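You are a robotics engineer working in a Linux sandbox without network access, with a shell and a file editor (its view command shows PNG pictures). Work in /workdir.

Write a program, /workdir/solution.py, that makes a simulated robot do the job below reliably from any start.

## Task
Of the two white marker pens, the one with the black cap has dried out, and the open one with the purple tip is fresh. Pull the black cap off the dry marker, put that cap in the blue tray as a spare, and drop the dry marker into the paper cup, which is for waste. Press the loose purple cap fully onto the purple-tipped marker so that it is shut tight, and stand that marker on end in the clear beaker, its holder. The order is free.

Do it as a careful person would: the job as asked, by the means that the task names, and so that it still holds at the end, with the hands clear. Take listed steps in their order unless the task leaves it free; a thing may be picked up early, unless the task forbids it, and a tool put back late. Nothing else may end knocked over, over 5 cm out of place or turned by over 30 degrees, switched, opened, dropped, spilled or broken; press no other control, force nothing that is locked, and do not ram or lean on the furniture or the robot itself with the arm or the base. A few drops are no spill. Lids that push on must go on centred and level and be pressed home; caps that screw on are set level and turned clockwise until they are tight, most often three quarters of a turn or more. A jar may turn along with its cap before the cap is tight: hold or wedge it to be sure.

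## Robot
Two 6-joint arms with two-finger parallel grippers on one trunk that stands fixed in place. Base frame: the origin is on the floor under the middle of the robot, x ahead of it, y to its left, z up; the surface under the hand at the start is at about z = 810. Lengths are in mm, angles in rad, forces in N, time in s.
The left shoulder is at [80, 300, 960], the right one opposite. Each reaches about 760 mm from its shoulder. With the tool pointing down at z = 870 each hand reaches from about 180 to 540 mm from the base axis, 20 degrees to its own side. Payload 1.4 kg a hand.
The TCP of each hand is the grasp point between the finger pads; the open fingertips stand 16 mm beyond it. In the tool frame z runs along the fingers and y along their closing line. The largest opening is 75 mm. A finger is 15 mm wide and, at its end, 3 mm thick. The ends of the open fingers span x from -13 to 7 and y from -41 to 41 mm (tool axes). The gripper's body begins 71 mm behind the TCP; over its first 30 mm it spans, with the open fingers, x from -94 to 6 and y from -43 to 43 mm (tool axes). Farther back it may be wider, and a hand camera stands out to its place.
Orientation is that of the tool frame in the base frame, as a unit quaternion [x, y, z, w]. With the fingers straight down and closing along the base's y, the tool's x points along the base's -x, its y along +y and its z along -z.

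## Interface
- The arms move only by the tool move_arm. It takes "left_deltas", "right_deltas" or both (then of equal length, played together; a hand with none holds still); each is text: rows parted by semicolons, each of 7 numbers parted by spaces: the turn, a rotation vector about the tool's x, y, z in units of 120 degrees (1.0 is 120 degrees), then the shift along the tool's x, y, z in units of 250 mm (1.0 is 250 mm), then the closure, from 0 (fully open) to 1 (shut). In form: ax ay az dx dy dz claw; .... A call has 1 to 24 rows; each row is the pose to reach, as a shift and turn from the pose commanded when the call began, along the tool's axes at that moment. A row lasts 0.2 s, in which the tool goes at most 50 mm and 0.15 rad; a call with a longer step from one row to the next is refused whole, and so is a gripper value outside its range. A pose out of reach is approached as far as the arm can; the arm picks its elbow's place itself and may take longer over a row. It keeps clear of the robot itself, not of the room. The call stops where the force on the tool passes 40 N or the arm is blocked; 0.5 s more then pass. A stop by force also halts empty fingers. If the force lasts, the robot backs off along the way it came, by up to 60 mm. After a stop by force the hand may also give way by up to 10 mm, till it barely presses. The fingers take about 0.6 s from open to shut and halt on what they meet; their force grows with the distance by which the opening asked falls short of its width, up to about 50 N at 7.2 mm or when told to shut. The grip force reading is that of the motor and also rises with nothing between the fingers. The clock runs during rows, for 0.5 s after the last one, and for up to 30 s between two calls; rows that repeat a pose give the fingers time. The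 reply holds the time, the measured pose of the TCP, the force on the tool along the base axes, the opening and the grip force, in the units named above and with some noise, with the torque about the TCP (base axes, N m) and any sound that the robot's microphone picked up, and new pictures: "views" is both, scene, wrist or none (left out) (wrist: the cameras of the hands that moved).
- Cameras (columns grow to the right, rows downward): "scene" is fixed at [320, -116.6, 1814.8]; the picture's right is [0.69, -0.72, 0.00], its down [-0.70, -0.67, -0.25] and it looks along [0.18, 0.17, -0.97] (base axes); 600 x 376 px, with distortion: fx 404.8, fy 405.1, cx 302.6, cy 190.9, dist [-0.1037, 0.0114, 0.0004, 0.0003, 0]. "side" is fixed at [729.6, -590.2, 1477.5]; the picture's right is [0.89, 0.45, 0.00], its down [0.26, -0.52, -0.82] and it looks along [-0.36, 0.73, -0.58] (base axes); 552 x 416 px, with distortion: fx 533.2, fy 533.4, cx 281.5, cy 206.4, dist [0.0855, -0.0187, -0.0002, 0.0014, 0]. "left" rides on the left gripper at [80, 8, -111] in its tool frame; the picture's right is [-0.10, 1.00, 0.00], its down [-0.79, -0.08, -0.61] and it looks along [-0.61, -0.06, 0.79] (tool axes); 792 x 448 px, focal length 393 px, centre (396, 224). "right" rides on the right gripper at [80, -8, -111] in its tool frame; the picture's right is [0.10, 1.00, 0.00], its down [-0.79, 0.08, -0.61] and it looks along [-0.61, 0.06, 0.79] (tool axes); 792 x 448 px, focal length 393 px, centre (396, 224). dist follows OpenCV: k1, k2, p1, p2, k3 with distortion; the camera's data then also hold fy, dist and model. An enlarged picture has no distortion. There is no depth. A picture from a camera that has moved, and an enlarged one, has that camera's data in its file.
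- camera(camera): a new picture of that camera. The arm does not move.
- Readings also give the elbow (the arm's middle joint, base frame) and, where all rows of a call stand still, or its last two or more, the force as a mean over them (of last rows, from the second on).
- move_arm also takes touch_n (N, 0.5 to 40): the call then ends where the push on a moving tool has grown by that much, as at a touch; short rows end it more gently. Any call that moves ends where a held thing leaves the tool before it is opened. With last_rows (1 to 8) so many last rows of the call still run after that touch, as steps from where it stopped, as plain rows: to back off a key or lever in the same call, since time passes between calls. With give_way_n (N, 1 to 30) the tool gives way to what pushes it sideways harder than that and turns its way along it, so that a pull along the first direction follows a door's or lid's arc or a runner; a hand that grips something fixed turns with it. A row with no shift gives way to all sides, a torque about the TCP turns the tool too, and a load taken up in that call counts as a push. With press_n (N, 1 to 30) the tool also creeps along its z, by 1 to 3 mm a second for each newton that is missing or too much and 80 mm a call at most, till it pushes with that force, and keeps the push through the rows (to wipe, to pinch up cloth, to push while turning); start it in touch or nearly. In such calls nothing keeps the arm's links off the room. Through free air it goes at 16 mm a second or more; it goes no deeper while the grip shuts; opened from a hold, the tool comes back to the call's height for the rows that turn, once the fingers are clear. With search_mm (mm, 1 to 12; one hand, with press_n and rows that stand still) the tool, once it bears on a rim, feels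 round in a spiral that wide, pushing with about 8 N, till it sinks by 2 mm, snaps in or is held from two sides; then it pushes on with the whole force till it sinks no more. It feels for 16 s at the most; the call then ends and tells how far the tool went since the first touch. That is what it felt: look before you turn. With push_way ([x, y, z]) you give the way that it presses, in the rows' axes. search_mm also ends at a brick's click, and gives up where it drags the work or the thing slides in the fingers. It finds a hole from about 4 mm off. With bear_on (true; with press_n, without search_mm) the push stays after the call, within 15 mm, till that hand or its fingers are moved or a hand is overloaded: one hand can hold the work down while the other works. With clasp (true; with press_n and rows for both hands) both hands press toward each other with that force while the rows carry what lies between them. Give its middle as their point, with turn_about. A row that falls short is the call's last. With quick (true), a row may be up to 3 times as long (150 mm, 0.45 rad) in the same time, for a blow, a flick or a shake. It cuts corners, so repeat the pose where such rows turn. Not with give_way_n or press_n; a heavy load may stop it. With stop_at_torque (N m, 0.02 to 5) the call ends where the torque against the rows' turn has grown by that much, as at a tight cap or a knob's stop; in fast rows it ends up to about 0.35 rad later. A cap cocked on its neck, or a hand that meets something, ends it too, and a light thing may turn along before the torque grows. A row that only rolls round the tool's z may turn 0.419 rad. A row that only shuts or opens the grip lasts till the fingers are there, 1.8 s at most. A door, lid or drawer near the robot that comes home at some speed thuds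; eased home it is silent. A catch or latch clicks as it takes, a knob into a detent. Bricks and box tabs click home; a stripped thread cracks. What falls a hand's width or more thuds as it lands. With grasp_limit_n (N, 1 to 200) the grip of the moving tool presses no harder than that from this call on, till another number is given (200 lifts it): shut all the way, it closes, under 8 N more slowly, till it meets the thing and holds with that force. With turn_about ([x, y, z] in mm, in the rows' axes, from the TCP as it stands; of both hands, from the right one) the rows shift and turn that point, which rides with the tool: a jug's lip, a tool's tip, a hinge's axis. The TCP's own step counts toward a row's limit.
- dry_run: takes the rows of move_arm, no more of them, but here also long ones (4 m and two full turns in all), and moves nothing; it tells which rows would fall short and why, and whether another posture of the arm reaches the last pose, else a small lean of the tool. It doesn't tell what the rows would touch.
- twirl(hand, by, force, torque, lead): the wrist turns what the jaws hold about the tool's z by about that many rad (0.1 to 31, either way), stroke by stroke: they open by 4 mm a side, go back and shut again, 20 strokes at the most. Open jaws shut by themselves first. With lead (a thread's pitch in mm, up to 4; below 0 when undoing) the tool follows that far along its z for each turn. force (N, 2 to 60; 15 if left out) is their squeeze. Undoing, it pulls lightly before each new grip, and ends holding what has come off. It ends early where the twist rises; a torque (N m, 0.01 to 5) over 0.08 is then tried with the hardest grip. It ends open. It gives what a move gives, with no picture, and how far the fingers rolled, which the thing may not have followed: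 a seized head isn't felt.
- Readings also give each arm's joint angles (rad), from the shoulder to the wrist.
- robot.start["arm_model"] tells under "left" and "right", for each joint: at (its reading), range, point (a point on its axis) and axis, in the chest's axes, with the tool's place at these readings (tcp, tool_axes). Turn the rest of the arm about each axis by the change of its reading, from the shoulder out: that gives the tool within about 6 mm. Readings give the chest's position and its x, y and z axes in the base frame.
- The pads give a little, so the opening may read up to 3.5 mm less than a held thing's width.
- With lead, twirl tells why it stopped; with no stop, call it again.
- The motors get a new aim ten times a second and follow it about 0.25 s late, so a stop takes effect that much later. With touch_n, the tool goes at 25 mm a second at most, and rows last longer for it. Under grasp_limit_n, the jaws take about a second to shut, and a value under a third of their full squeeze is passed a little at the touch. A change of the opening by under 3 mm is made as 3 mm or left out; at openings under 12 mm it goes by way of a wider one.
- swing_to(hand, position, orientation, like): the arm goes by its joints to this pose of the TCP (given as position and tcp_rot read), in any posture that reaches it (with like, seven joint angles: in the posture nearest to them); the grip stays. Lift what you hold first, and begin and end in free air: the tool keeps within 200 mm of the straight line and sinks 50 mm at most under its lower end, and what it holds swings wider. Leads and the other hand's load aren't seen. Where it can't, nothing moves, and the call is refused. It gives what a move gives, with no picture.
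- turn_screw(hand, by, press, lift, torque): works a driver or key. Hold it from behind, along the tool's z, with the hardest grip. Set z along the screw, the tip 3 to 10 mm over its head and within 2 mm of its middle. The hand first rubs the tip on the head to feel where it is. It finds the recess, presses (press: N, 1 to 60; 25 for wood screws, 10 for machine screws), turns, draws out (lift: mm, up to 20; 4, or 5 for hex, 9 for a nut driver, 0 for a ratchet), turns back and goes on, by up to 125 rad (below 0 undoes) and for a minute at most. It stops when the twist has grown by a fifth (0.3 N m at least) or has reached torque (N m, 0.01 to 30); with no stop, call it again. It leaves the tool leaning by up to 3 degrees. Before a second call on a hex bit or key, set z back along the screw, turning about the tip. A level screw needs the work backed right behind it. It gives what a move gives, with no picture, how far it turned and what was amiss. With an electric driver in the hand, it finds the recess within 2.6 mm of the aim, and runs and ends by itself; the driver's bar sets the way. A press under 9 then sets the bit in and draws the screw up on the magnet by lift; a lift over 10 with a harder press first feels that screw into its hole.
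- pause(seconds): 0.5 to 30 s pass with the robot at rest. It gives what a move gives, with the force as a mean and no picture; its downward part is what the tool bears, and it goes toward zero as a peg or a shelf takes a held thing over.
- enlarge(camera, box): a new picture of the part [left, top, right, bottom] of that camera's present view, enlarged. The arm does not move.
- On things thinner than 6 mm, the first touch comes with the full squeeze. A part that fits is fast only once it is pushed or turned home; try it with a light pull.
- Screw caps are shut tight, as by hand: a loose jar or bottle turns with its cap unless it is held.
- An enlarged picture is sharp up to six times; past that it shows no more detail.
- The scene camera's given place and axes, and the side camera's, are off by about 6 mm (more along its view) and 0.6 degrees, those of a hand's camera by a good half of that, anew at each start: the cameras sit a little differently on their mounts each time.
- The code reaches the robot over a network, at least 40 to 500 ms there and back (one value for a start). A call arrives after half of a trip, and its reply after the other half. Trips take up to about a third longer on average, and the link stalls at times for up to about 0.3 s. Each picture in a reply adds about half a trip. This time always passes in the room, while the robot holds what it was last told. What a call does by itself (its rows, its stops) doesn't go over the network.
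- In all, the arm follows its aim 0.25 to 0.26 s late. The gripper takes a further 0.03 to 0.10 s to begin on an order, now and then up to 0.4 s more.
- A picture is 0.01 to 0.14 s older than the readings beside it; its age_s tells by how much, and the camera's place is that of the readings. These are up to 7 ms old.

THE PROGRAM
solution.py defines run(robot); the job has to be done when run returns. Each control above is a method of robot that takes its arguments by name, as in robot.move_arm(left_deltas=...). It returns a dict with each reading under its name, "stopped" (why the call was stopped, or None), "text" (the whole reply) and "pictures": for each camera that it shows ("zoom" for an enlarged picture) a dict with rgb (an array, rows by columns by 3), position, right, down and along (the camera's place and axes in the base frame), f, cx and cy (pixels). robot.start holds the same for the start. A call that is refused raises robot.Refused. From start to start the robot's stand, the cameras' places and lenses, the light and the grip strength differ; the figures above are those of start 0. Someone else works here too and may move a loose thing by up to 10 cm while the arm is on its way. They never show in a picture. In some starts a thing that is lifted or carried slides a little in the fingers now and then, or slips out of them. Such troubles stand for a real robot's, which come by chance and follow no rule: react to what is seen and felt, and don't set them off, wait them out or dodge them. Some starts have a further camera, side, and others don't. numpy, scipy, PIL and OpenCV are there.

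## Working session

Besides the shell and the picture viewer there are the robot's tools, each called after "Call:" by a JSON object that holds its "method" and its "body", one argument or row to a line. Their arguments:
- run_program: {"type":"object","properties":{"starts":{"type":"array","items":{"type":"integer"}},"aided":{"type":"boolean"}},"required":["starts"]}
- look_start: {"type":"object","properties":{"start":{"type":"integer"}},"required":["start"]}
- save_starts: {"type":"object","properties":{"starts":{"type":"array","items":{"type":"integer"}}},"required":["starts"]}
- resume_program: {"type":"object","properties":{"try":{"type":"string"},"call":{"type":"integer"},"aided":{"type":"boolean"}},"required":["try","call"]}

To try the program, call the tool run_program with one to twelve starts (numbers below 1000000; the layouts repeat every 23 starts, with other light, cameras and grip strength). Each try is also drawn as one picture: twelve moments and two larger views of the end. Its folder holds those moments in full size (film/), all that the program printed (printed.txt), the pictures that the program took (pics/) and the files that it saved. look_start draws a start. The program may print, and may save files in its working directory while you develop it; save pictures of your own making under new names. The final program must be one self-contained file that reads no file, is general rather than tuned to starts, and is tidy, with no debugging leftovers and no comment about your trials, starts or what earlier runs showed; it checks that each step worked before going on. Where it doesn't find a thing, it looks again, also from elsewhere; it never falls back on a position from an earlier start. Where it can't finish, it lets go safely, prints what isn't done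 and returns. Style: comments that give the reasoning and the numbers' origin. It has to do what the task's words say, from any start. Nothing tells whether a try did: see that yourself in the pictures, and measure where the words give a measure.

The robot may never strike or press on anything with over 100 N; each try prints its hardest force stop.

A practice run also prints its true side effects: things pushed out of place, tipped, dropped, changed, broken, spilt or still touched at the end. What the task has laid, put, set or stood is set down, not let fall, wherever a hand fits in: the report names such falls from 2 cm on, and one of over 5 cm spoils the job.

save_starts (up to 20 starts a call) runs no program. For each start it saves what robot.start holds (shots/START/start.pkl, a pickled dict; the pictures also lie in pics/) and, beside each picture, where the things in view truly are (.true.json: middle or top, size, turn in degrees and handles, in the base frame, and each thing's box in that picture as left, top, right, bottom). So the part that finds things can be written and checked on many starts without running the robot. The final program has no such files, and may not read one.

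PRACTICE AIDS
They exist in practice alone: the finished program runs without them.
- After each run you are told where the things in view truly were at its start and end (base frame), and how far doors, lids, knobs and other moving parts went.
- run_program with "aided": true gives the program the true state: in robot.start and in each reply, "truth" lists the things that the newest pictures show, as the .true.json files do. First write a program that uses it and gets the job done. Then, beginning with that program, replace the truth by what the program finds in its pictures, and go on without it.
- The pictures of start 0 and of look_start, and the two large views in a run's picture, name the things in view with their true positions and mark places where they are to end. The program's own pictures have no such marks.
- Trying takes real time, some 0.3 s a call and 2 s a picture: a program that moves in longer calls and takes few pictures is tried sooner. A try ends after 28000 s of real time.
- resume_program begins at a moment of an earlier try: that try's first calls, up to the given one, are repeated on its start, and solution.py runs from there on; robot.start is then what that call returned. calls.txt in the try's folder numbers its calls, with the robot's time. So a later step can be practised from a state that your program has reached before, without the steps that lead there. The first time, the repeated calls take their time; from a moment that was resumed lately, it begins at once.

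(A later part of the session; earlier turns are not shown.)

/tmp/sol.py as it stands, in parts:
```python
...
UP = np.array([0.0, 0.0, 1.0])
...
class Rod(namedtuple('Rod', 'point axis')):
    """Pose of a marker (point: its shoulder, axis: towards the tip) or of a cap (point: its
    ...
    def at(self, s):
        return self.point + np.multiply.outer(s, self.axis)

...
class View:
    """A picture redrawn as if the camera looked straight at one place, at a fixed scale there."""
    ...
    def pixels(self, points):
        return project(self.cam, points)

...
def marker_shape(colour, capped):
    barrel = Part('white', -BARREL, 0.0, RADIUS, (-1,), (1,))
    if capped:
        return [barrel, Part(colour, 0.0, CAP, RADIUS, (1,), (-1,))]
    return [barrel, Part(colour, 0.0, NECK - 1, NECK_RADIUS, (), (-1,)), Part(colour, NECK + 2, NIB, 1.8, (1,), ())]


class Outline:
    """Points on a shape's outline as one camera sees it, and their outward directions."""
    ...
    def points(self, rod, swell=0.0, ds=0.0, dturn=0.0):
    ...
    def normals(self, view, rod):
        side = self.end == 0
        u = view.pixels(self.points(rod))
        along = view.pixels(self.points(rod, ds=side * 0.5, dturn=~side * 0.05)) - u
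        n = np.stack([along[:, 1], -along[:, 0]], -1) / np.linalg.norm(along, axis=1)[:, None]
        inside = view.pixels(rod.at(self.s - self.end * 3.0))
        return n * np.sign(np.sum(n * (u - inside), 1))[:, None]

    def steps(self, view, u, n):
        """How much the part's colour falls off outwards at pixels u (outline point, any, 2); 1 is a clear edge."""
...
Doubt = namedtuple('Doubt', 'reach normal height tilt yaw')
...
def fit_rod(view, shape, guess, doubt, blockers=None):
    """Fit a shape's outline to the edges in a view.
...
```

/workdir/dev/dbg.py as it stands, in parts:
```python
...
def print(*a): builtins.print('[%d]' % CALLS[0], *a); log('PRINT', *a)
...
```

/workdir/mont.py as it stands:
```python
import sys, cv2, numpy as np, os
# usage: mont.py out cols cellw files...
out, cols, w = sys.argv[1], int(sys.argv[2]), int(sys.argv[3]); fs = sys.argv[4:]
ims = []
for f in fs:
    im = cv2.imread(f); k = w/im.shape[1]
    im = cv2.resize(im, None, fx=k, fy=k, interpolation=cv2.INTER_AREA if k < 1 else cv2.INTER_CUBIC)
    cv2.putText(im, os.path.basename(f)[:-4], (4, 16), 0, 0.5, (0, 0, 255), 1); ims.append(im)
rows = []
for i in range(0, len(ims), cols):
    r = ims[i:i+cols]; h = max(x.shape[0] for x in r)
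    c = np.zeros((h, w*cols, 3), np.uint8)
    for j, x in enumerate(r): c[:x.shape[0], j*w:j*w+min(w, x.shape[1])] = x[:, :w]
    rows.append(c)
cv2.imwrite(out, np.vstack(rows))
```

```bash
cd /workdir && cat src/j_job.py
```

```text
# ---------------------------------------------------------------- the steps

class Hands:
    """The steps that the job is made of. Each checks its result and raises a Setback if that is wanting."""

    def __init__(self, robot):
        self.world = World()
        self.body = Body(robot, self.world)
        self.lookout = Lookout(self.body)
        self.middle = None                        # a place on the desk that both arms reach

    # ---- getting out of the way

    def rise(self, arm):
        """Go straight up, over the tallest thing if the wrist allows it."""
        for height in np.arange(975, arm.command[2, 3] + 10, -20):
            T = shifted(arm.command, (height - arm.command[2, 3]) * UP)
            if arm.chain.margin(T) > 0.03 and separation(self.body.solid(arm, T), self.body.solid(self.body.other(arm))) > 20:
                return self.body.glide({arm: T})
        return None

    def park(self, arm):
        """Swing an arm out to its side, where it hides nothing on the desk from above."""
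        out = heading(arm.side * deg(60))
        goal = pose(leaning(-out, deg(10)), np.r_[(arm.chain.foot + 240 * out)[:2], 975])
        if apart(arm.pose, goal)[0] > 40:
            self.body.travel(arm, goal, tolerance=40)

    def stand_by(self, arm, needed):
        """Leave the needed space to the other arm. What is held stays low over the desk, in case it slips out."""
        if not arm.held:
            return self.park(arm)
        if separation(self.body.solid(arm), needed) > 70:
            return None
        options = []
        for y, z, turn, lean in itertools.product((150, 200, 250, 300, 350), (890, 925, 960), (-1, -0.5, 0, 0.5, 1), (10, 30, 50)):
            place = np.array([self.middle[0] - 25, arm.side * y, z])
            T = pose(leaning(rot(turn * UP) @ (arm.chain.foot - place), deg(lean)), place)
            if arm.chain.margin(T) > 0.15:
                balls = self.body.solid(arm, T)
                room = min(self.world.clearance(balls), separation(balls, needed) - 30, 40)
                options.append((room - z / 6 - 8 * apart(arm.pose, T)[1], T))
        return self.body.travel(arm, max(options, key=lambda option: option[0])[1], tolerance=8)

    def back_off(self, arm, distance, directions):
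        """Go straight by the one of the directions that leaves most room."""
        def merit(direction):
            T = shifted(arm.command, distance * direction)
            return min(arm.chain.margin(T), 0.06) * 1000 + min(self.world.clearance(arm.balls(T)), 25)

        self.body.shift(arm, distance * max(map(unit, directions), key=merit), step=15)

    def let_go(self, arm, directions):
        self.body.grip(arm, 32)
        arm.held = None
        self.back_off(arm, 55, directions)

    # ---- single things

    def pick(self, item, grasp):
        body, arm = self.body, grasp.arm
        above = shifted(grasp.pose(item), HOVER * UP)
        self.stand_by(body.other(arm), joined(arm.balls(above), arm.balls(grasp.pose(item))))
        arm.opening = grasp.opening
        body.travel(arm, above)
        self.lookout.survey(VESSELS)
        if not all(name in self.world.things for name in VESSELS) or grasp.room(self.world, item) < 3:
            raise Setback(f'something has been moved near the {item.name}')
        try:
            for height in (25, 0):
                item = self.lookout.sight(arm, item)
                goal = grasp.pose(item)
                body.reach({arm: shifted(goal, (height or 8 * (not item.standing)) * UP)}, tolerance=2)
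            if not item.standing:
                body.lower(arm, 15)
                if arm.pose[2, 3] > goal[2, 3] + 9:
                    raise Setback(f'the fingers landed on the {item.name}')
            body.grip(arm, 0)
            if not 13 < arm.gap < 21:
                body.grip(arm, grasp.opening)
                raise Setback(f'the fingers missed the {item.name}')
            arm.held = grasp.held(item)
        finally:
            self.world.things.pop(item.name)
            body.shift(arm, (above[2, 3] + 10 - arm.command[2, 3]) * UP, step=15)
        body.check_grips()

    def lay_down(self, arm, goal, height):
        """Lower the hand from over goal until the thing or a finger touches, and let go."""
        self.body.reach({arm: shifted(goal, 12 * UP)}, tolerance=4)
        self.body.lower(arm, 22)
        self.body.check_grips()
        self.body.grip(arm, 32)
        arm.held = None
        self.body.shift(arm, height * UP, step=15)

    def put_aside(self, arm):
        """Lay what a hand holds on a free part of the desk that both arms reach."""
        places = [self.middle + [x, y, 0] for y in (0, 40, -40, 80, -80, 130, -130) for x in (0, 40)]
        goal = plan_laying(self.body, arm, arm.held, places, DESK)
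        if goal is None:
            other = self.body.other(arm)
            if not (arm.held.barrel and arm.held.by_cap) or other.held:
                raise Setback(f'no place to lay the {arm.held.name}')
            self.take_barrel(arm, 1)              # held end on, it can't be laid flat
            return self.hand_over(arm, other)
        self.stand_by(self.body.other(arm), arm.balls(goal))
        self.body.travel(arm, shifted(goal, HOVER * UP))
        item = arm.carried(goal)
        self.lay_down(arm, goal, HOVER + 10)
        axis = UP if item.standing else flat(item.rod.axis)
        self.world.things[item.name] = item.placed(Rod(np.r_[item.rod.point[:2], DESK + RADIUS * (not item.standing)], axis))
        return self.park(arm)

    def plan_delivery(self, arm, held):
        """The poses by which a hand brings a thing into its home, from over it to down in it, or None."""
        home = HOMES[held.name]
        if home != 'tray':
            return plan_insertion(self.body, arm, held, home)
        tray = self.world.things[home]
        towards = flat(arm.chain.foot - tray.centre)
        goal = plan_laying(self.body, arm, held, [tray.centre + d * towards for d in (0, 20, 40)], DESK + FLOORS[home], home)
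        return None if goal is None else [shifted(goal, 95 * UP), goal]

    def locate_held(self, arm):
        """See in the hand's camera whether a marker has slid or turned between the pads."""
        item = arm.carried()
        near = item.rod.at((arm.pose[:3, 3] - item.rod.point) @ item.rod.axis) + 25 * far_end(arm.held).moved(arm.pose).axis
        fit = fit_rod(self.body.close_up(arm.name, near, 170), item.shape, item.rod, Doubt(18, None, 6, 0.15, 0.0), arm.balls(arm.pose))
        # One camera tells depth only roughly, so small differences are put down to that.
        seen = item.placed(fit.rod.moved(inverse(arm.pose)))
        if fit.quality > 0.6 and np.linalg.norm(far_end(seen).point - far_end(arm.held).point) > 12:
            arm.held = seen

    def confirm(self, arm, name):
        """Make sure that a vessel still stands where it did, drawing the hand aside if that hides it."""
        vessel = self.world.things[name]
        if self.lookout.hidden(vessel.marks()).mean() > 0.25:
            for T in (shifted(arm.pose, d * heading(a)) for d in (50, 90, 130, 170) for a in np.arange(8) * np.pi / 4):
                if (arm.chain.margin(T) > 0.1 and self.lookout.hidden(vessel.marks(), arm.balls(T)).mean() < 0.2
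                        and self.world.clearance(self.body.solid(arm, T)) > 20):
                    self.body.travel(arm, T, tolerance=20)
                    break
        seen = self.lookout.vessel_at('scene', name, vessel.centre)
        if seen is None:
            del self.world.things[name]
            raise Setback(f'the {name} is no longer where it was')
        self.world.things[name] = seen

    def deliver(self, arm, path):
        """Bring what a hand holds into its home, and let go of it there."""
        body, home = self.body, HOMES[arm.held.name]
        self.stand_by(body.other(arm), joined(arm.balls(path[0]), arm.balls(path[-1])))
        body.travel(arm, path[0])
        if home == 'tray':
            if not self.lookout.tray_unmoved():
                del self.world.things[home]
                raise Setback('the tray is no longer where it was')
            return self.lay_down(arm, path[-1], 100)
        self.locate_held(arm)
        self.confirm(arm, home)
        path = plan_insertion(body, arm, arm.held, home, path[0])
        if path is None:
            raise Setback(f'no way into the {home}')
        body.travel(arm, path[0])
        for first in range(1, len(path), 4):
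            part = path[first:first + 4]
            body.play({arm: [body.corrected(arm, between(A, B, t)) for A, B in zip(path[first - 1:], part) for t in (0.5, 1)]})
            body.settle({arm: part[-1]}, 4)
        body.lower(arm, 35 if home == 'beaker' else 6)
        body.check_grips()
        back = -arm.pose[:3, 2]
        return self.let_go(arm, [UP + back, UP, back])

    # ---- marker and cap together

    def hand_over(self, giver, keeper):
        """Leave a capped marker that both hands hold to one of them."""
        keeper.held = keeper.held._replace(barrel=True, capped=True)
        self.let_go(giver, [-giver.pose[:3, 2]])

    def untangle(self, coupling):
        """After a setback between the two hands: part them, and find out what each has got."""
        pen, cap = coupling.pen, coupling.cap
        if pen.held and cap.held:
            if not coupling.part():
                self.hand_over(pen, cap)
            return
        for arm in (pen, cap):
            if not arm.held:
                self.let_go(arm, [-arm.pose[:3, 2]])
        for arm, shape in ((pen, lambda colour: cap_shape(colour)), (cap, lambda colour: marker_shape(colour, True)[:1])):
            if arm.held and self.lookout.carries(arm, shape(arm.held.colour)):
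                arm.held = arm.held._replace(barrel=True, capped=True)

    def bring_together(self, pen_arm, cap_arm):
        """Hold an open marker and its cap on one line, some way apart."""
        poses = plan_meeting(self.body, pen_arm, pen_arm.held, cap_arm, cap_arm.held, self.middle, 1)
        if poses is None:
            self.put_aside(pen_arm)
            raise Setback('the hands have no place to meet')
        start = shifted(poses[pen_arm], -55 * cap_arm.carried(poses[cap_arm]).rod.axis)
        self.stand_by(cap_arm, self.body.solid(pen_arm, start))
        self.body.travel(pen_arm, start)
        self.body.travel(cap_arm, poses[cap_arm])
        return Coupling(self.body, pen_arm, cap_arm)

    def take_barrel(self, cap_arm, sense):
        """With the free hand, take the barrel of a marker that hangs by its cap."""
        body, pen_arm = self.body, self.body.other(cap_arm)
        whole = cap_arm.held
        cap = whole._replace(barrel=False)
        for slant in np.radians([60, 45, 75, 30]):
            axis = np.array([math.sin(slant), 0, math.cos(slant)])
            pen = whole._replace(rod=Rod([-3, 0, 2] + (BARREL - 18) * axis, axis), capped=False)
            if slant == deg(30) or self.plan_delivery(pen_arm, pen):
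                poses = plan_meeting(body, pen_arm, pen, cap_arm, cap, self.middle, sense)
                if poses:
                    break
        else:
            raise Setback('the hands have no place to meet')
        self.park(pen_arm)
        body.travel(cap_arm, poses[cap_arm])
        line, closing = cap_arm.carried().rod, poses[pen_arm][:3, 1]
        pen_arm.opening = 50
        body.travel(pen_arm, hand_for(pen.rod, line.shifted(-50 * line.axis), closing))
        barrel = [Part('white', -BARREL, -10, RADIUS, (-1,), ())]
        try:
            for distance in (25, 0):
                view = body.close_up(pen_arm.name, line.at(-55), 150)
                fit = fit_rod(view, barrel, line, Doubt(20, None, 6, 0.03, 0.11), body.blockers())
                if fit.quality < CLEAR:
                    raise Setback(f'the barrel of the {whole.name} is not where it should be')
                line = fit.rod
                body.reach({pen_arm: hand_for(pen.rod, line.shifted(-distance * line.axis), closing)}, tolerance=2)
            body.check_grips()
            body.grip(pen_arm, 0)
            if not 13 < pen_arm.gap < 21:
                raise Setback(f'the fingers missed the barrel of the {whole.name}')
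        except Setback:
            self.let_go(pen_arm, [-line.axis])
            raise
        pen_arm.held, cap_arm.held = pen, cap
        return Coupling(body, pen_arm, cap_arm)

    def shut(self, coupling, joined_already):
        """Put the cap on, press it home, and leave the marker to a hand that can take it to the beaker."""
        try:
            if joined_already:
                coupling.pen.believe(coupling.line)
            else:
                coupling.measure()
                if not any(coupling.enter(turn) for turn in np.arange(4) * 2.4):
                    raise Setback('the neck did not go into the cap')
            force = coupling.press()
            snapped = 'snap' in self.body.heard
            if not (snapped or force >= 25) or not coupling.holds():
                raise Setback('the purple cap did not go home')
            coupling.press(min(force, 25))        # in case the trial pull has eased it
        except Setback:
            self.untangle(coupling)
            raise
        whole = coupling.pen.held._replace(capped=True)
        if self.plan_delivery(coupling.cap, whole.placed(coupling.cap.held.rod)):
            self.hand_over(coupling.pen, coupling.cap)
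        else:
            self.hand_over(coupling.cap, coupling.pen)

    def uncap(self, coupling):
        pen = coupling.pen.held
        coupling.pen.believe(coupling.line)       # the two arms' readings disagree by some mm
        try:
            if not coupling.pull():
                raise Setback('the black cap did not come off')
        except Setback:
            self.untangle(coupling)
            raise
        coupling.pen.held = pen


# ---------------------------------------------------------------- what to do next

class Job(Hands):
    """Looks, takes the step that is due, and looks again, so that a setback only costs a round."""

    ROUNDS = 30                                   # seven are needed when all goes well
    BY_CAP, BY_BARREL = [24], [-68, -55, -42]     # places along a marker's axis

    def __init__(self, robot):
        super().__init__(robot)
        self.done = set()                         # names of the things that are in their homes
        self.tight = False                        # whether the purple cap has been pressed home and tried

    def holder(self, name):
        return next((arm for arm in self.body.arms if arm.held and arm.held.name == name), None)

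    def known(self, name):
        return self.holder(name).held if self.holder(name) else self.world.things.get(name)

    def wanted(self):
        """The things that should be found on the desk."""
        names = ['cup', 'beaker', 'tray', 'black marker', 'purple marker']
        for colour in ('black', 'purple'):
            marker = self.known(colour + ' marker')
            if marker and not marker.capped or colour == 'black' and 'black marker' in self.done:
                names.append(colour + ' cap')
        return [name for name in names if name not in self.done and not self.holder(name)]

    def missing(self):
        return [name for name in self.wanted() if name not in self.world.things]

    def survey(self, camera='scene'):
        # Whether a loose cap is to be looked for depends on how its marker is found.
        for caps in (False, True):
            names = [name for name in self.wanted() if name.endswith('cap') == caps]
            if names:
                self.lookout.survey(names, camera)

    def look(self):
        """Bring the world up to date; for what is not found, look again with the arms away, then from elsewhere."""
        self.survey()
        for arms in ([arm for arm in self.body.arms if not arm.held], self.body.arms):
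            if self.missing():
                for arm in arms:
                    if arm.pose[0, 3] > 250:
                        self.rise(arm)
                    self.park(arm)
                self.survey()
        if self.missing() and 'side' in self.body.cameras:
            self.survey('side')
        for arm, turn in itertools.product(self.body.arms, (0, -35, 25)):
            if self.missing() and not arm.held:
                out = heading(arm.side * deg(turn))
                self.body.travel(arm, pose(leaning(-out, deg(25)), np.r_[(arm.chain.foot + 330 * out)[:2], 1020]), 20)
                self.survey(arm.name)
                self.park(arm)
        items = [thing.centre[0] for thing in self.world.things.values() if isinstance(thing, Item)]
        if items:
            self.world.extend()
            if self.middle is None:
                self.middle = np.array([np.mean(items) - 10, 10, DESK])

    def calibrate(self):
        self.look()
        calibration = Calibration(self.body)
        for arm in self.body.arms:
            self.attempt(calibration.examine, arm)
            self.park(arm)
        self.world.things, self.world.bounds, self.middle, self.body.room = {}, None, None, 20.0

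    def by_distance(self, name):
        return sorted(self.body.arms, key=lambda arm: np.linalg.norm(arm.chain.foot - self.world.things[name].centre))

    def relocate(self, item):
        """Move a thing that cannot be taken in a useful way to where it can."""
        spots = self.BY_BARREL + [-80, -28, -12] + self.BY_CAP * item.capped if item.barrel else [CAP / 2]
        grasps = plan_grasps(self.body, item, self.body.arms, spots, least=3)
        if not grasps:
            raise Setback(f'no way to take the {item.name}')
        self.pick(item, grasps[0])
        self.put_aside(grasps[0].arm)

    def take_home(self, name):
        """A thing that is ready: into its home with it."""
        arm = self.holder(name)
        if arm:
            path = self.plan_delivery(arm, arm.held)
            if path is None:
                return self.put_aside(arm)        # for the other arm, or for a better grasp
            self.deliver(arm, path)
            return self.done.add(name)
        item = self.world.things[name]
        spots = [-76, -20 + 48 * item.capped] if item.barrel else [CAP / 2]
        tried = set()
        for arm in self.by_distance(HOMES[name]):
            for grasp in plan_grasps(self.body, item, [arm], spots):
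                if grasp[:4] not in tried and self.plan_delivery(arm, grasp.held(item)):
                    return self.pick(item, grasp)
                tried.add(grasp[:4])
        return self.relocate(item)

    def by_its_cap(self, name):
        """The hand that holds a capped marker by its cap; if there is none yet, takes a step towards that."""
        arm = self.holder(name)
        if arm and arm.held.by_cap:
            return arm
        if arm:
            return self.put_aside(arm)
        item = self.world.things[name]
        for arm in self.by_distance('tray' if item.colour == 'black' else 'beaker'):
            for grasp in plan_grasps(self.body, item, [arm], self.BY_CAP):
                return self.pick(item, grasp)
        return self.relocate(item)

    def cap_fresh_marker(self):
        """Get the cap into one hand and the marker into the other, then join them."""
        things, stuck = self.world.things, []
        if self.holder('purple cap') and self.holder('purple marker'):
            self.shut(self.bring_together(self.holder('purple marker'), self.holder('purple cap')), False)
            self.tight = True
            return None
        for cap_arm in self.by_distance('beaker'):
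            roles = (('purple cap', cap_arm, [29]), ('purple marker', self.body.other(cap_arm), self.BY_BARREL))
            if all(self.holder(name) in (None, arm) for name, arm, _ in roles):
                plans = {name: plan_grasps(self.body, things[name], [arm], spots, fit_to_join, ignore=['purple cap'])
                         for name, arm, spots in roles if not self.holder(name)}
                if all(plans.values()):
                    name = next(iter(plans))
                    return self.pick(things[name], plans[name][0])
                stuck += [name for name in plans if not plans[name]]
        for arm in self.body.arms:
            if arm.held:
                return self.put_aside(arm)
        return self.relocate(things[stuck[self.body.random.integers(len(stuck))]])

    def ready(self, item):
        """Whether nothing is left to do with a thing but to take it home."""
        if item.colour == 'black':
            return not (item.barrel and item.capped)
        return item.barrel and item.capped and self.tight

    def step(self):
        fresh, dry = self.known('purple marker'), self.known('black marker')
        self.tight = self.tight and not (fresh and not fresh.capped)
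        held = [arm.held for arm in self.body.arms if arm.held]
        lying = [thing for thing in self.world.things.values() if isinstance(thing, Item)]
        for item in held or lying:
            if self.ready(item) and HOMES[item.name] in self.world.things:
                return self.take_home(item.name)
        colours = {item.colour for item in held} or {'purple', 'black'}
        if fresh and 'purple' in colours and 'beaker' in self.world.things:
            if fresh.capped:
                arm = self.by_its_cap('purple marker')
                if arm:
                    self.shut(self.take_barrel(arm, 1), True)
                    self.tight = True
                return None
            if self.known('purple cap'):
                return self.cap_fresh_marker()
        if dry and dry.capped and 'black' in colours and {'cup', 'tray'} <= set(self.world.things):
            arm = self.by_its_cap('black marker')
            return arm and self.uncap(self.take_barrel(arm, -1))
        if held:
            return self.put_aside(self.holder(held[0].name))
        raise Setback('not found: ' + ', '.join(self.missing()))

    def review(self):
        """With the arms away, look for anything that lies on the desk after all; it is then no longer done."""
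        for arm in self.body.arms:
            self.park(arm)
        self.lookout.survey(['cup', 'beaker', 'tray'])
        eye = self.body.overhead['position']

        def at_home(item):
            home = self.world.things.get(HOMES[item.name])
            if home is None:
                return True
            at_rim = item.centre + (eye - item.centre) * (home.centre[2] - item.centre[2]) / (eye[2] - item.centre[2])
            return home.contains(item.centre) or home.contains(at_rim)

        self.lookout.survey(sorted(self.done), skip=at_home)
        self.done -= set(self.world.things)

    def recover(self):
        """After a setback: forget what has slipped out, and get clear of whatever a hand may touch."""
        for arm in self.body.arms:
            if arm.held and arm.gap < 11:
                arm.held = None
            if apart(arm.pose, arm.command)[0] > 15:
                self.body.resync(arm)
            if self.world.clearance(self.body.solid(arm)) < 10:
                self.rise(arm)

    def attempt(self, action, *arguments):
        try:
            action(*arguments)
        except Setback as setback:
            print('Setback:', setback)
            return False
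        return True

    def advance(self):
        self.look()
        self.step()
        if self.done == set(HOMES):
            self.review()

    def work(self):
        for arm in self.body.arms:
            self.attempt(self.rise, arm)
            self.attempt(self.park, arm)
        self.attempt(self.calibrate)
        for _ in range(self.ROUNDS):
            if self.done != set(HOMES) and not self.attempt(self.advance):
                self.attempt(self.recover)
        for arm in self.body.arms:
            if arm.held and not self.attempt(self.put_aside, arm):
                self.attempt(self.body.lower, arm, 200)
                self.attempt(self.let_go, arm, [UP])
            self.attempt(self.park, arm)
        for name, home in HOMES.items():
            print(f'The {name} is in the {home}.' if name in self.done else f'NOT DONE: the {name} is not in the {home}.')


def run(robot):
    Job(robot).work()
```

```bash
cd /workdir && grep -n -A16 "def sight" src_v1/i_lookout.py; cat ed.py; cat tr.sh; ./tr.sh 022_start4 0 80 200
```

```text
98:    def sight(self, arm, item):
99-        """The thing as the hand's camera shows it from close by."""
100-        view = self.body.close_up(arm.name, item.centre, np.ptp(item.span) + 70)
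101-        fit = fit_rod(view, item.shape, item.rod, Doubt(24, UP, 6, 0.06, 0.11), arm.balls(arm.pose))
102-        if fit.quality < 0.45:
103-            raise Setback(f'the {item.name} is no longer where it was')
104-        if item.name == 'purple cap' and not item.standing and right_way_round(view, fit.rod).axis @ item.rod.axis < 0:
105-            raise Setback('the purple cap lies the other way round')
106-        return item.placed(fit.rod)
107-
108-    def carries(self, arm, shape):
109-        """Whether the overhead camera or the hand's own shows a part of this shape on what the hand holds."""
110-        rod = arm.carried().rod
111-        centre = rod.at((shape[0].start + shape[-1].stop) / 2)
112-        return any(fit_rod(self.body.close_up(camera, centre, 150), shape, rod, Doubt(20, None, 3, 0.03, 0.16),
113-                           self.body.blockers()).quality > self.CLEAR
114-                   for camera in ('scene', arm.name) if in_picture(self.body.camera_data(camera), centre))
def sub(path, old, new):
    path = path if '/' in path else 'src/' + [f for f in __import__('os').listdir('src') if f.startswith(path + '_')][0]
    s = open(path).read(); assert s.count(old) == 1, (path, old, s.count(old)); open(path, 'w').write(s.replace(old, new))
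def cut(path, start, stop, new=''):
    path = path if '/' in path else 'src/' + [f for f in __import__('os').listdir('src') if f.startswith(path + '_')][0]
    s = open(path).read(); assert s.count(start) == 1, (path, start, s.count(start)); a = s.index(start); b = s.index(stop, a + 1) if stop else len(s)
    open(path, 'w').write(s[:a] + new + s[b:])
#!/bin/sh
# tr.sh run from to [width]
grep -v "rim \|look $\|None \['stops so far" runs/$1/trace.txt | awk -F'[][ ]' -v a=$2 -v b=$3 '$2>=a && $2<=b' | sed 's/ [0-9]*s\]/]/; s/-> None//; s/  */ /g' | cut -c1-${4:-170}
[2] travel left T[180.1 507.9 975. ] z[ 0.09 0.15 -0.98] x[-0.49 -0.85 -0.17] off 0.6
[4] travel right T[ 180.1 -507.7 975. ] z[ 0.09 -0.15 -0.98] x[-0.49 0.85 -0.17] off 1.0
[4] calibrate 
[11] /look cup:[571. 49. 922.] beaker:[ 513. -234. 940.] tray:[502. 368. 880.] [ 91. 130.] black marker:black marker+ [420.7 66.7 819. ] [-0. -1. 0.] purple marker:purple marker [ 452.2 -184.7 819. ] 
[13] travel left T[ 304.4 107.2 1089.6] z[ 0.51 -0.05 -0.86] x[-0.15 0.98 -0.15] off 1.9
[14] solve n=8 rms 0.09 max 0.1 [-0.3 0.1 0. 0.7 -1.6 2.1 2.6 4. -0.4] [0. 0. 0. 0. 0. 0. 0. 0. 0.] fit#6
[14] solve n=10 rms 0.41 max 0.7 [-0.3 0.1 -0.1 0.8 -1. 2.5 2.2 2.3 -0.3] [0. 0. 0. 0. 0. 0. 0. 0. 0.] fit#6
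[16] travel left T[365.4 101.3 983.5] z[-0.09 -0.62 -0.78] x[-0.87 -0.34 0.37] off 0.8
[17] solve n=13 rms 0.56 max 1.2 [ 0.1 -0.6 -0.2 1.7 -2.3 3.2 5.4 3. -1. ] [0. 0. 0. 0. 0. 0. 0. 0. 0.] fit#9
[17] solve n=14 rms 0.58 max 1.3 [ 0.1 -0.5 -0.1 1.8 -2.4 3.1 5.8 3.3 -0.4] [0. 0. 0. 0. 0. 0. 0. 0. 0.] fit#9
[19] travel left T[ 296.6 -71.5 1021.5] z[ 0.85 -0.29 -0.44] x[0.52 0.51 0.68] off 5.8
[20] solve n=17 rms 0.51 max 0.8 [ 0.2 -0.4 0.5 1.1 -2. 3.3 6.2 1.9 4.4] [0. 0. 0. 0. 0. 0. 0. 0. 0.] fit#12
[20] solve n=18 rms 0.50 max 0.8 [ 0.2 -0.4 0.5 1.1 -2. 3.3 6.2 1.9 4.4] [0. 0. 0. 0. 0. 0. 0. 0. 0.] fit#12
[23] travel left T[ 378.1 100.6 1068. ] z[-0.11 -0.95 -0.3 ] x[-0.14 -0.29 0.95] off 3.4
[24] solve n=21 rms 0.65 max 1.3 [ 0.3 -0.4 0.1 1.2 -1.7 3.6 4.7 0.5 1.6] [0. 0. 0. 0. 0. 0. 0. 0. 0.] fit#15
[24] solve n=23 rms 0.63 max 1.2 [ 0.4 -0.3 0.1 1.3 -1.6 3.6 5. -0.1 1.3] [0. 0. 0. 0. 0. 0. 0. 0. 0.] fit#15
[27] travel left T[ 307.6 -155.7 1002.9] z[ 0.89 0.14 -0.43] x[0.38 0.28 0.88] off 1.4
[28] solve n=26 rms 0.70 max 1.1 [ 0.3 -0.3 0.5 0.8 -1.6 3.5 5.5 0.3 0.4] [0. 0. 0. 0. 0. 0. 0. 0. 0.] fit#18
[28] solve n=27 rms 0.67 max 1.1 [ 0.3 -0.4 0.5 0.9 -1.6 3.5 5.6 0.3 0.3] [0. 0. 0. 0. 0. 0. 0. 0. 0.] fit#18
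[30] travel left T[185.7 508.2 975. ] z[ 0.09 0.15 -0.98] x[-0.49 -0.85 -0.17] off 0.4
[32] travel right T[ 377.9 -200.1 993.3] z[ 0.19 0.16 -0.97] x[-0.25 -0.95 -0.2 ] off 3.9
[33] solve n=29 rms 0.64 max 1.1 [ 0.3 -0.4 0.5 0.9 -1.6 3.5 5.4 0.3 0.3] [-0.1 -0. -0. -0.3 -0.2 0.9 -1. 0.3 0.2] fit#21
[33] solve n=30 rms 0.63 max 1.1 [ 0.3 -0.3 0.5 0.9 -1.6 3.5 5.3 0.5 0.3] [-0.1 0. 0. -0.2 0. 1. -0.6 -0.3 -0. ] fit#21
[35] travel right T[ 312.4 -48.5 1017.5] z[ 0.92 -0.35 -0.19] x[0.21 0.03 0.98] off 2.9
[36] solve n=31 rms 0.63 max 1.1 [ 0.4 -0.4 0.5 0.9 -1.6 3.5 5.4 0.9 0.2] [-0.4 0.2 0.1 -0.9 0.5 0.3 -2.6 -1.3 0.3] fit#24
[36] solve n=33 rms 0.62 max 1.1 [ 0.4 -0.4 0.5 0.9 -1.6 3.5 5.4 1.3 0.1] [-0.5 0. 0.2 -1. 0.6 0.4 -3. -1.8 -0.5] fit#24
[39] travel right T[ 322.6 -225.7 1042.6] z[ 0.51 0.81 -0.29] x[-0.3 0.48 0.83] off 2.1
[40] solve n=35 rms 0.63 max 1.1 [ 0.5 -0.4 0.5 0.9 -1.6 3.5 5.8 0.6 0. ] [-0.3 -0.1 0.6 -1. 0.7 0.6 -1.2 -2.5 1.1] fit#27
[40] solve n=36 rms 0.62 max 1.1 [ 0.5 -0.4 0.5 0.9 -1.6 3.5 5.8 0.8 0. ] [-0.3 -0.3 0.6 -1.1 0.8 0.6 -1.4 -3.1 0.7] fit#27
[43] travel right T[ 271. -202.4 1066.5] z[ 0.81 0.34 -0.48] x[ 0.53 -0.77 0.35] off 2.0
[44] solve n=39 rms 0.61 max 1.1 [ 0.5 -0.4 0.5 0.9 -1.6 3.5 5.9 1. -0. ] [-0.2 -0.2 0.7 -1.2 0.8 0.6 -1.6 -3.5 1.3] fit#30
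[44] solve n=40 rms 0.66 max 1.6 [ 0.5 -0.4 0.5 0.9 -1.6 3.6 5.8 1.3 0. ] [-0.2 -0.2 0.7 -1.2 0.8 0.6 -1.7 -4.1 1.4] fit#30
[47] travel right T[ 377.5 -234.7 1032.7] z[ 0.17 0.92 -0.35] x[-0.41 0.39 0.82] off 2.7
[48] solve n=42 rms 0.72 max 1.6 [ 0.4 -0.4 0.5 0.9 -1.6 3.6 5.7 1.9 0. ] [-0.1 -0.3 0.7 -1.3 0.8 0.7 -1.7 -4.8 0.6] fit#33
[48] solve n=43 rms 0.71 max 1.6 [ 0.4 -0.4 0.5 0.9 -1.6 3.6 5.7 1.8 0. ] [-0.1 -0.3 0.7 -1.2 0.8 0.6 -1.6 -4.7 0.3] fit#33
[49] travel right T[ 178.5 -512.4 975. ] z[ 0.09 -0.15 -0.98] x[-0.49 0.85 -0.17] off 1.6
[72] /look cup:[570. 58. 922.] beaker:[ 510. -221. 940.] tray:[503. 378. 880.] [130. 90.] black marker:black marker+ [421.9 77.4 818.9] [-0. -1. 0.] purple marker:purple marker [ 456.1 -172.1 819. ] [
[72] plan_grasps purple cap [417.1 19.6 810. ] [-0. -0. 1.] [1: right .. right] [1: 29 .. 29] -> [60: grasp(right turn 255 lean 30 s 22 o 42) .. grasp(right turn 150 lean 20 s 22 o 32)] 
[72] plan_grasps purple marker [ 456.1 -172.1 819. ] [-0. -1. 0.] [1: left .. left] [3: -68 .. -42] -> [12: grasp(left turn 180 lean 38 s -68 o 42) .. grasp(left turn 180 lean 45 s -42 o 32)] 
[72] pick purple cap [417.1 19.6 810. ] [-0. -0. 1.] grasp(right turn 255 lean 30 s 22 o 42)
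[72] stand_by left
[75] travel right T[415. 11.9 895.4] z[ 0.13 0.48 -0.87] x[-0.22 -0.84 -0.5 ] off 1.7
[79] sight right purple cap [417.1 19.6 810. ] [-0. -0. 1.] -> purple cap [408.8 24. 810. ] [-0. -0. 1.] fit#45
```

```bash
cd /workdir && awk -F'[][ ]' '$2>=49 && $2<=80' runs/022_start4/trace.txt | cut -c1-420; awk -F'[][ ]' '$2>=4 && $2<=11' runs/022_start4/trace.txt | cut -c1-420; sed -n 45,75p runs/022_start4/calls.txt | cut -c1-120; cat shots/4/pics/*scene.true.json | head -c 1800
```

```text
[49 198s]   travel right T[ 178.5 -512.4  975. ] z[ 0.09 -0.15 -0.98] x[-0.49  0.85 -0.17] -> None off 1.6
[49 198s] look 
[51 200s]       rim 44.0 [570.  58. 922.] clarity 0.73 warmth 0.15
[52 200s]       rim 50.0 [ 510. -221.  940.] clarity 0.67 warmth 0.01
[58 211s]       rim 44.0 [570.  58. 922.] clarity 0.72 warmth 0.15
[59 211s]       rim 50.0 [ 510. -221.  940.] clarity 0.67 warmth 0.01
[64 222s]       rim 44.0 [570.  58. 922.] clarity 0.72 warmth 0.15
[65 222s]       rim 50.0 [ 510. -221.  940.] clarity 0.67 warmth 0.01
[72 241s] /look -> None cup:[570.  58. 922.] beaker:[ 510. -221.  940.] tray:[503. 378. 880.] [130.  90.] black marker:black marker+ [421.9  77.4 818.9] [-0. -1.  0.] purple marker:purple marker [ 456.1 -172.1  819. ] [-0. -1.  0.] purple cap:purple cap [417.1  19.6 810. ] [-0. -0.  1.] fit#45
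[72 241s] plan_grasps purple cap [417.1  19.6 810. ] [-0. -0.  1.] [1: right .. right] [1: 29 .. 29] -> [60: grasp(right turn 255 lean 30 s 22 o 42) .. grasp(right turn 150 lean 20 s 22 o 32)] 
[72 241s] plan_grasps purple marker [ 456.1 -172.1  819. ] [-0. -1.  0.] [1: left .. left] [3: -68 .. -42] -> [12: grasp(left turn 180 lean 38 s -68 o 42) .. grasp(left turn 180 lean 45 s -42 o 32)] 
[72 241s] pick purple cap [417.1  19.6 810. ] [-0. -0.  1.] grasp(right turn 255 lean 30 s 22 o 42)
[72 241s]   stand_by left
[75 252s]   travel right T[415.   11.9 895.4] z[ 0.13  0.48 -0.87] x[-0.22 -0.84 -0.5 ] -> None off 1.7
[77 253s]       rim 44.0 [570.  58. 922.] clarity 0.73 warmth 0.15
[78 254s]       rim 50.0 [ 511. -221.  940.] clarity 0.65 warmth -0.00
[79 255s]   sight right purple cap [417.1  19.6 810. ] [-0. -0.  1.] -> purple cap [408.8  24.  810. ] [-0. -0.  1.] fit#45
[4 14s] travel right T[ 180.1 -507.7  975. ] z[ 0.09 -0.15 -0.98] x[-0.49  0.85 -0.17] -> None off 1.0
[4 14s] calibrate 
[4 14s]   look 
[6 15s]       rim 44.0 [571.  49. 922.] clarity 0.70 warmth 0.14
[7 16s]       rim 50.0 [ 513. -234.  940.] clarity 0.60 warmth 0.01
[11 28s]   /look -> None cup:[571.  49. 922.] beaker:[ 513. -234.  940.] tray:[502. 368. 880.] [ 91. 130.] black marker:black marker+ [420.7  66.7 819. ] [-0. -1.  0.] purple marker:purple marker [ 452.2 -184.7  819. ] [ 0.01 -1.   -0.  ] purple cap:purple cap [410.6   6.9 810. ] [0. 0. 1.] fit#3
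45 141.1 s move_arm
46 146.4 s move_arm
47 147.4 s move_arm
48 147.4 s camera
49 153.8 s move_arm
50 153.9 s camera
51 154.1 s enlarge
52 154.2 s enlarge
53 158.1 s enlarge
54 158.3 s enlarge
55 158.5 s enlarge
56 158.7 s enlarge
57 158.8 s camera
58 158.9 s enlarge
59 159.0 s enlarge
60 159.2 s enlarge
61 163.1 s enlarge
62 163.3 s enlarge
63 163.5 s camera
64 163.6 s enlarge
65 163.7 s enlarge
66 163.8 s enlarge
67 167.6 s enlarge
68 167.8 s enlarge
69 168.0 s camera
70 171.9 s enlarge
71 172.1 s camera
72 172.2 s enlarge
73 178.3 s move_arm
74 181.1 s move_arm
75 182.1 s move_arm
{"time_s": 0.0, "things": [{"name": "marker", "centre": [420.0, 111.0, 819.0], "size": [18.0, 18.0, 118.0], "yaw": 0.0, "tilt": 90, "foot_top_z": [808.0, 829.0], "box": [244, 241, 271, 267]}, {"name": "paper cup", "centre": [570.0, 60.0, 866.0], "size": [90.0, 88.0, 112.0], "yaw": 0.0, "tilt": 0, "foot_top_z": [810.0, 922.0], "box": [215, 176, 249, 215]}, {"name": "marker", "centre": [450.0, -139.0, 819.0], "size": [18.0, 18.0, 118.0], "yaw": 0.0, "tilt": 90, "foot_top_z": [808.0, 830.0], "box": [297, 171, 325, 199]}, {"name": "beaker", "centre": [510.0, -220.0, 875.0], "size": [104.0, 101.0, 130.0], "yaw": 0.0, "tilt": 0, "foot_top_z": [810.0, 940.0], "box": [298, 120, 335, 170]}, {"name": "parts tray", "centre": [500.0, 380.0, 845.0], "size": [260.0, 180.0, 70.0], "yaw": 90.0, "tilt": 0, "foot_top_z": [810.0, 880.0], "box": [103, 239, 223, 366]}, {"name": "first desk left drawer", "centre": [492.0, 320.0, 691.0], "handles": [[308.0, 320.0, 698.0]], "moves": "slides", "axis": [-1.0, 0.0, 0.0], "now": 0.0, "shut_open": [0.0, 320.0], "box": [177, 276, 284, 386]}, {"name": "first desk right drawer", "centre": [492.0, -280.0, 691.0], "handles": [[308.0, -280.0, 698.0]], "moves": "slides", "axis":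 [-1.0, 0.0, 0.0], "now": 0.0, "shut_open": [0.0, 320.0], "box": [324, 160, 394, 237]}, {"name": "experiment module", "centre": [540.0, -440.0, 860.0], "size": [210.0, 290.0, 100.0], "yaw": 0.0, "tilt": 0, "foot_top_z": [810.0, 909.0], "handles": [[540.0, -572.0, 906.0], [540.0, -308.0, 906.0]], "box": [301, 58, 405, 155]}, {"name": "marker cap", "centre": [420.0, 58.0, 819.0], "size": [18.0, 18.0, 43.0], "yaw": 0.0, "tilt": 90, "foot_top_z": [808.0, 829.0], "box": [267, 230, 281, 244]}, {"name": "marker cap", "centre": [410.0, 20.0, 831.0], "size": [18.0, 18.0, 43.0], "yaw": 0.0, 
```

```bash
cd /workdir && python mont.py v/m.png 5 260 runs/022_start4/fit002.png runs/022_start4/fit03[3-9].png runs/022_start4/fit04[0-5].png; ls runs/022_start4/pics | sed -n 1,60p | tr '\n' ' '
```

```text
000_left.json 000_left.png 000_right.json 000_right.png 000_scene.json 000_scene.png 000_side.json 000_side.png 007_scene.json 007_scene.png 008_zoom.json 008_zoom.png 009_zoom.json 009_zoom.png 010_zoom.json 010_zoom.png 011_zoom.json 011_zoom.png 012_scene.json 012_scene.png 013_zoom.json 013_zoom.png 017_left.json 017_left.png 021_left.json 021_left.png 025_left.json 025_left.png 032_left.json 032_left.png 038_left.json 038_left.png 045_right.json 045_right.png 049_right.json 049_right.png 055_right.json 055_right.png 061_right.json 061_right.png 066_right.json 066_right.png 068_scene.json 068_scene.png 069_zoom.json 069_zoom.png 070_zoom.json 070_zoom.png 071_zoom.json 071_zoom.png 072_zoom.json 072_zoom.png 073_zoom.json 073_zoom.png 074_zoom.json 074_zoom.png 075_scene.json 075_scene.png 076_zoom.json 076_zoom.png 
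```

View /workdir/v/m.png

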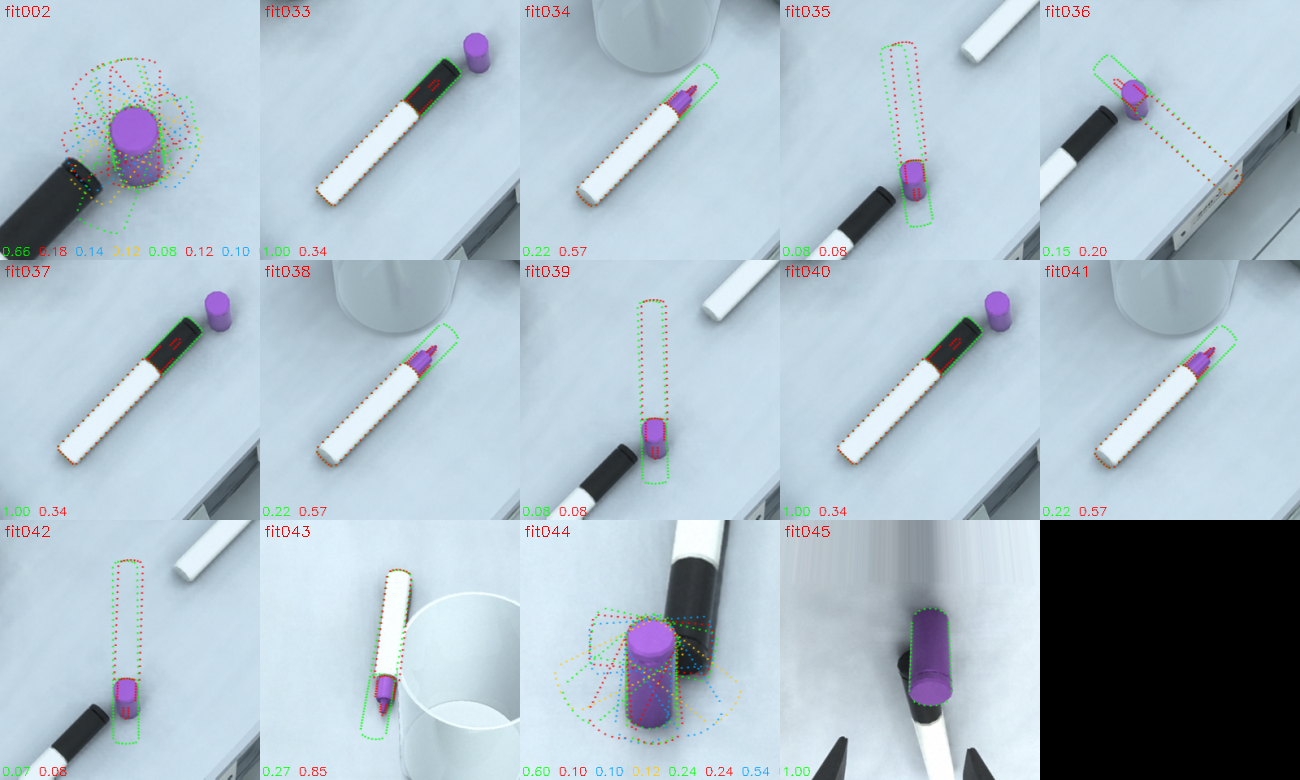

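```bash
cd /workdir && ls dev && cat dev/t_homes.py | head -30 && cat runs/022_start4/pics/072_zoom.json | head -c 700
```

```text
base.py
cam.py
dbg.py
exp1.py
exp10.py
exp11.py
exp12.py
exp13.py
exp14.py
exp2.py
exp3.py
exp4.py
exp5.py
exp6.py
exp7.py
exp8.py
exp9.py
feas.py
mot.py
res12.py
show.py
t_cal.py
t_cal2.py
t_cal3.py
t_cal4.py
t_cal5.py
t_crops.py
t_ends.py
t_fit.py
t_homes.py
t_kin.py
t_stiff.py
t_survey.py
import sys, json, glob
sys.path.insert(0, '/tmp')
from sol import *
import re
rows = []
for run in sys.argv[1:]:
    s = int(run.split('start')[1]); th = json.load(open(f'shots/{s % 23}/pics/000_scene.true.json'))['things']
    T = lambda n: [np.array(t['centre']) for t in th if t['name'] == n][0]
    row = []
    for n, h in (('paper cup', 922), ('beaker', 940)):
        c = np.r_[T(n)[:2], h]; got = []
        for f in sorted(glob.glob(f'runs/{run}/pics/*zoom.json')):
            pic = {k: np.array(v) if isinstance(v, list) else v for k, v in json.load(open(f)).items()}
            if pic['position'][2] < 1600: continue
            pic['rgb'] = cv2.imread(f[:-4] + 'png')
            u = project(pic, c); H, W = pic['rgb'].shape[:2]
            if abs(u[0] - W / 2) < 70 and abs(u[1] - H / 2) < 70: got.append(pic)
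        for pic in (got[0], got[-1]):
            row.append(cv2.resize(np.clip(Plan(pic, h, 0.5, c[:2] - 75, c[:2] + 75).rgb, 0, 255).astype(np.uint8), (300, 300)))
    rows.append(np.hstack(row))
cv2.imwrite('v/m.png', np.vstack(rows))
{"position": [166.1, 200.1, 1782.6], "right": [-0.735, -0.6781, 0.0], "down": [-0.6187, 0.6706, -0.4093], "along": [0.2776, -0.3008, -0.9124], "f": 2058.6, "cx": 231.4, "cy": 244.5, "age_s": 0.094}
```

```bash
cd /workdir && cat > dev/t_q.py <<'EOF'
"""Quality of overhead fits on the true things, with per-colour residuals."""
import sys, json, glob
sys.path.insert(0, '/tmp')
import sol
from sol import *
np.set_printoptions(precision=2, suppress=True, linewidth=200)
def load(f):
    pic = {k: np.array(v) if isinstance(v, list) else v for k, v in json.load(open(f)).items()}
    pic['rgb'] = cv2.imread(f[:-4] + 'png')[:, :, ::-1]
    return pic
pic = load('runs/022_start4/pics/072_zoom.json')
H, W = pic['rgb'].shape[:2]
ray = pic['along'] + pic['right'] * (W / 2 - pic['cx']) / pic['f'] + pic['down'] * (H / 2 - pic['cy']) / pic['f']
c = pic['position'] + ray * (819 - pic['position'][2]) / ray[2]
print(c, pic['rgb'].shape)
view = View(pic, c, 172)
rod = Rod(c + [0, -31.5, 0], np.array([0, -1., 0]))
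shape = marker_shape('purple', False)
fit = fit_rod(view, shape, rod, Doubt(12, UP, 0.3, 0.005, 0.14))
print(fit)
o = Outline(shape, fit.rod, view.eye)
u, n = view.pixels(o.points(fit.rod)), o.normals(view, fit.rod)
offs = np.arange(-12, 12.1, 0.5)
st = o.steps(view, u[:, None] + offs[None, :, None] * n[:, None], n)
for k in range(len(u)):
    if o.colour[k] == 'purple' or k % 4 == 0: print(o.colour[k], '%.1f r%.1f e%d' % (o.s[k], o.radius[k], o.end[k]), 'peak %.2f at %.2f' % (st[k].max(), offs[st[k].argmax()] / 4))
im = np.clip(view.rgb, 0, 255).astype(np.uint8)
cc = view.pixels(fit.rod.at(10)).astype(int)
im = cv2.resize(im[cc[1] - 90:cc[1] + 90, cc[0] - 90:cc[0] + 90], None, fx=4, fy=4, interpolation=cv2.INTER_CUBIC)
pm = cv2.resize((view.maps['purple'] * 600).astype(np.uint8)[cc[1] - 90:cc[1] + 90, cc[0] - 90:cc[0] + 90], None, fx=4, fy=4, interpolation=cv2.INTER_CUBIC)
pm = np.dstack([pm] * 3)
for p in u:
    for i in (im, pm): cv2.circle(i, tuple(((p - cc + 90 + .5) * 4).astype(int).tolist()), 2, (0, 255, 0), -1)
cv2.imwrite('v/m.png', np.hstack([im, pm])[:, :, ::-1])
EOF
python dev/t_q.py
```

```text
[ 454.71 -165.17  819.  ] (377, 600, 3)
Fit(rod=Rod(point=array([ 452.16, -184.52,  818.98]), axis=array([ 0.01, -1.  , -0.  ])), quality=0.6633132126089873)
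white -89.0 r9.0 e0 peak 1.10 at -0.25
white -78.7 r9.0 e0 peak 1.74 at 0.00
white -68.4 r9.0 e0 peak 1.84 at -0.12
white -58.1 r9.0 e0 peak 1.93 at 0.00
white -47.8 r9.0 e0 peak 1.95 at 0.00
white -37.5 r9.0 e0 peak 2.01 at 0.12
white -27.2 r9.0 e0 peak 1.68 at 0.00
white -16.9 r9.0 e0 peak 1.68 at 0.00
white -6.6 r9.0 e0 peak 1.66 at 0.00
white -90.5 r9.0 e-1 peak 2.31 at -3.00
white -90.5 r9.0 e-1 peak 1.01 at -0.50
white 0.0 r9.0 e1 peak 5.73 at -0.25
white 0.0 r9.0 e1 peak 5.85 at -0.25
purple 3.6 r6.5 e0 peak 1.85 at -1.12
purple 3.6 r6.5 e0 peak 1.91 at -0.88
purple 5.7 r6.5 e0 peak 2.32 at -1.00
purple 5.7 r6.5 e0 peak 2.16 at -0.75
purple 7.8 r6.5 e0 peak 2.41 at -1.00
purple 7.8 r6.5 e0 peak 2.22 at -0.88
purple 9.8 r6.5 e0 peak 2.42 at -1.12
purple 9.8 r6.5 e0 peak 2.15 at -0.88
purple 11.9 r6.5 e0 peak 2.42 at -1.12
purple 11.9 r6.5 e0 peak 2.16 at -0.88
purple 14.0 r6.5 e0 peak 2.38 at -1.00
purple 14.0 r6.5 e0 peak 2.28 at -0.88
purple 20.0 r1.8 e0 peak 1.36 at 1.00
purple 20.0 r1.8 e0 peak 1.41 at 1.38
purple 22.0 r1.8 e0 peak 2.35 at -0.25
purple 22.0 r1.8 e0 peak 2.41 at 0.12
purple 24.0 r1.8 e0 peak 2.38 at -0.50
purple 24.0 r1.8 e0 peak 2.32 at -0.12
purple 26.0 r1.8 e0 peak 2.37 at -0.75
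purple 26.0 r1.8 e0 peak 2.43 at -0.50
purple 27.5 r1.8 e1 peak 2.12 at 0.50
```

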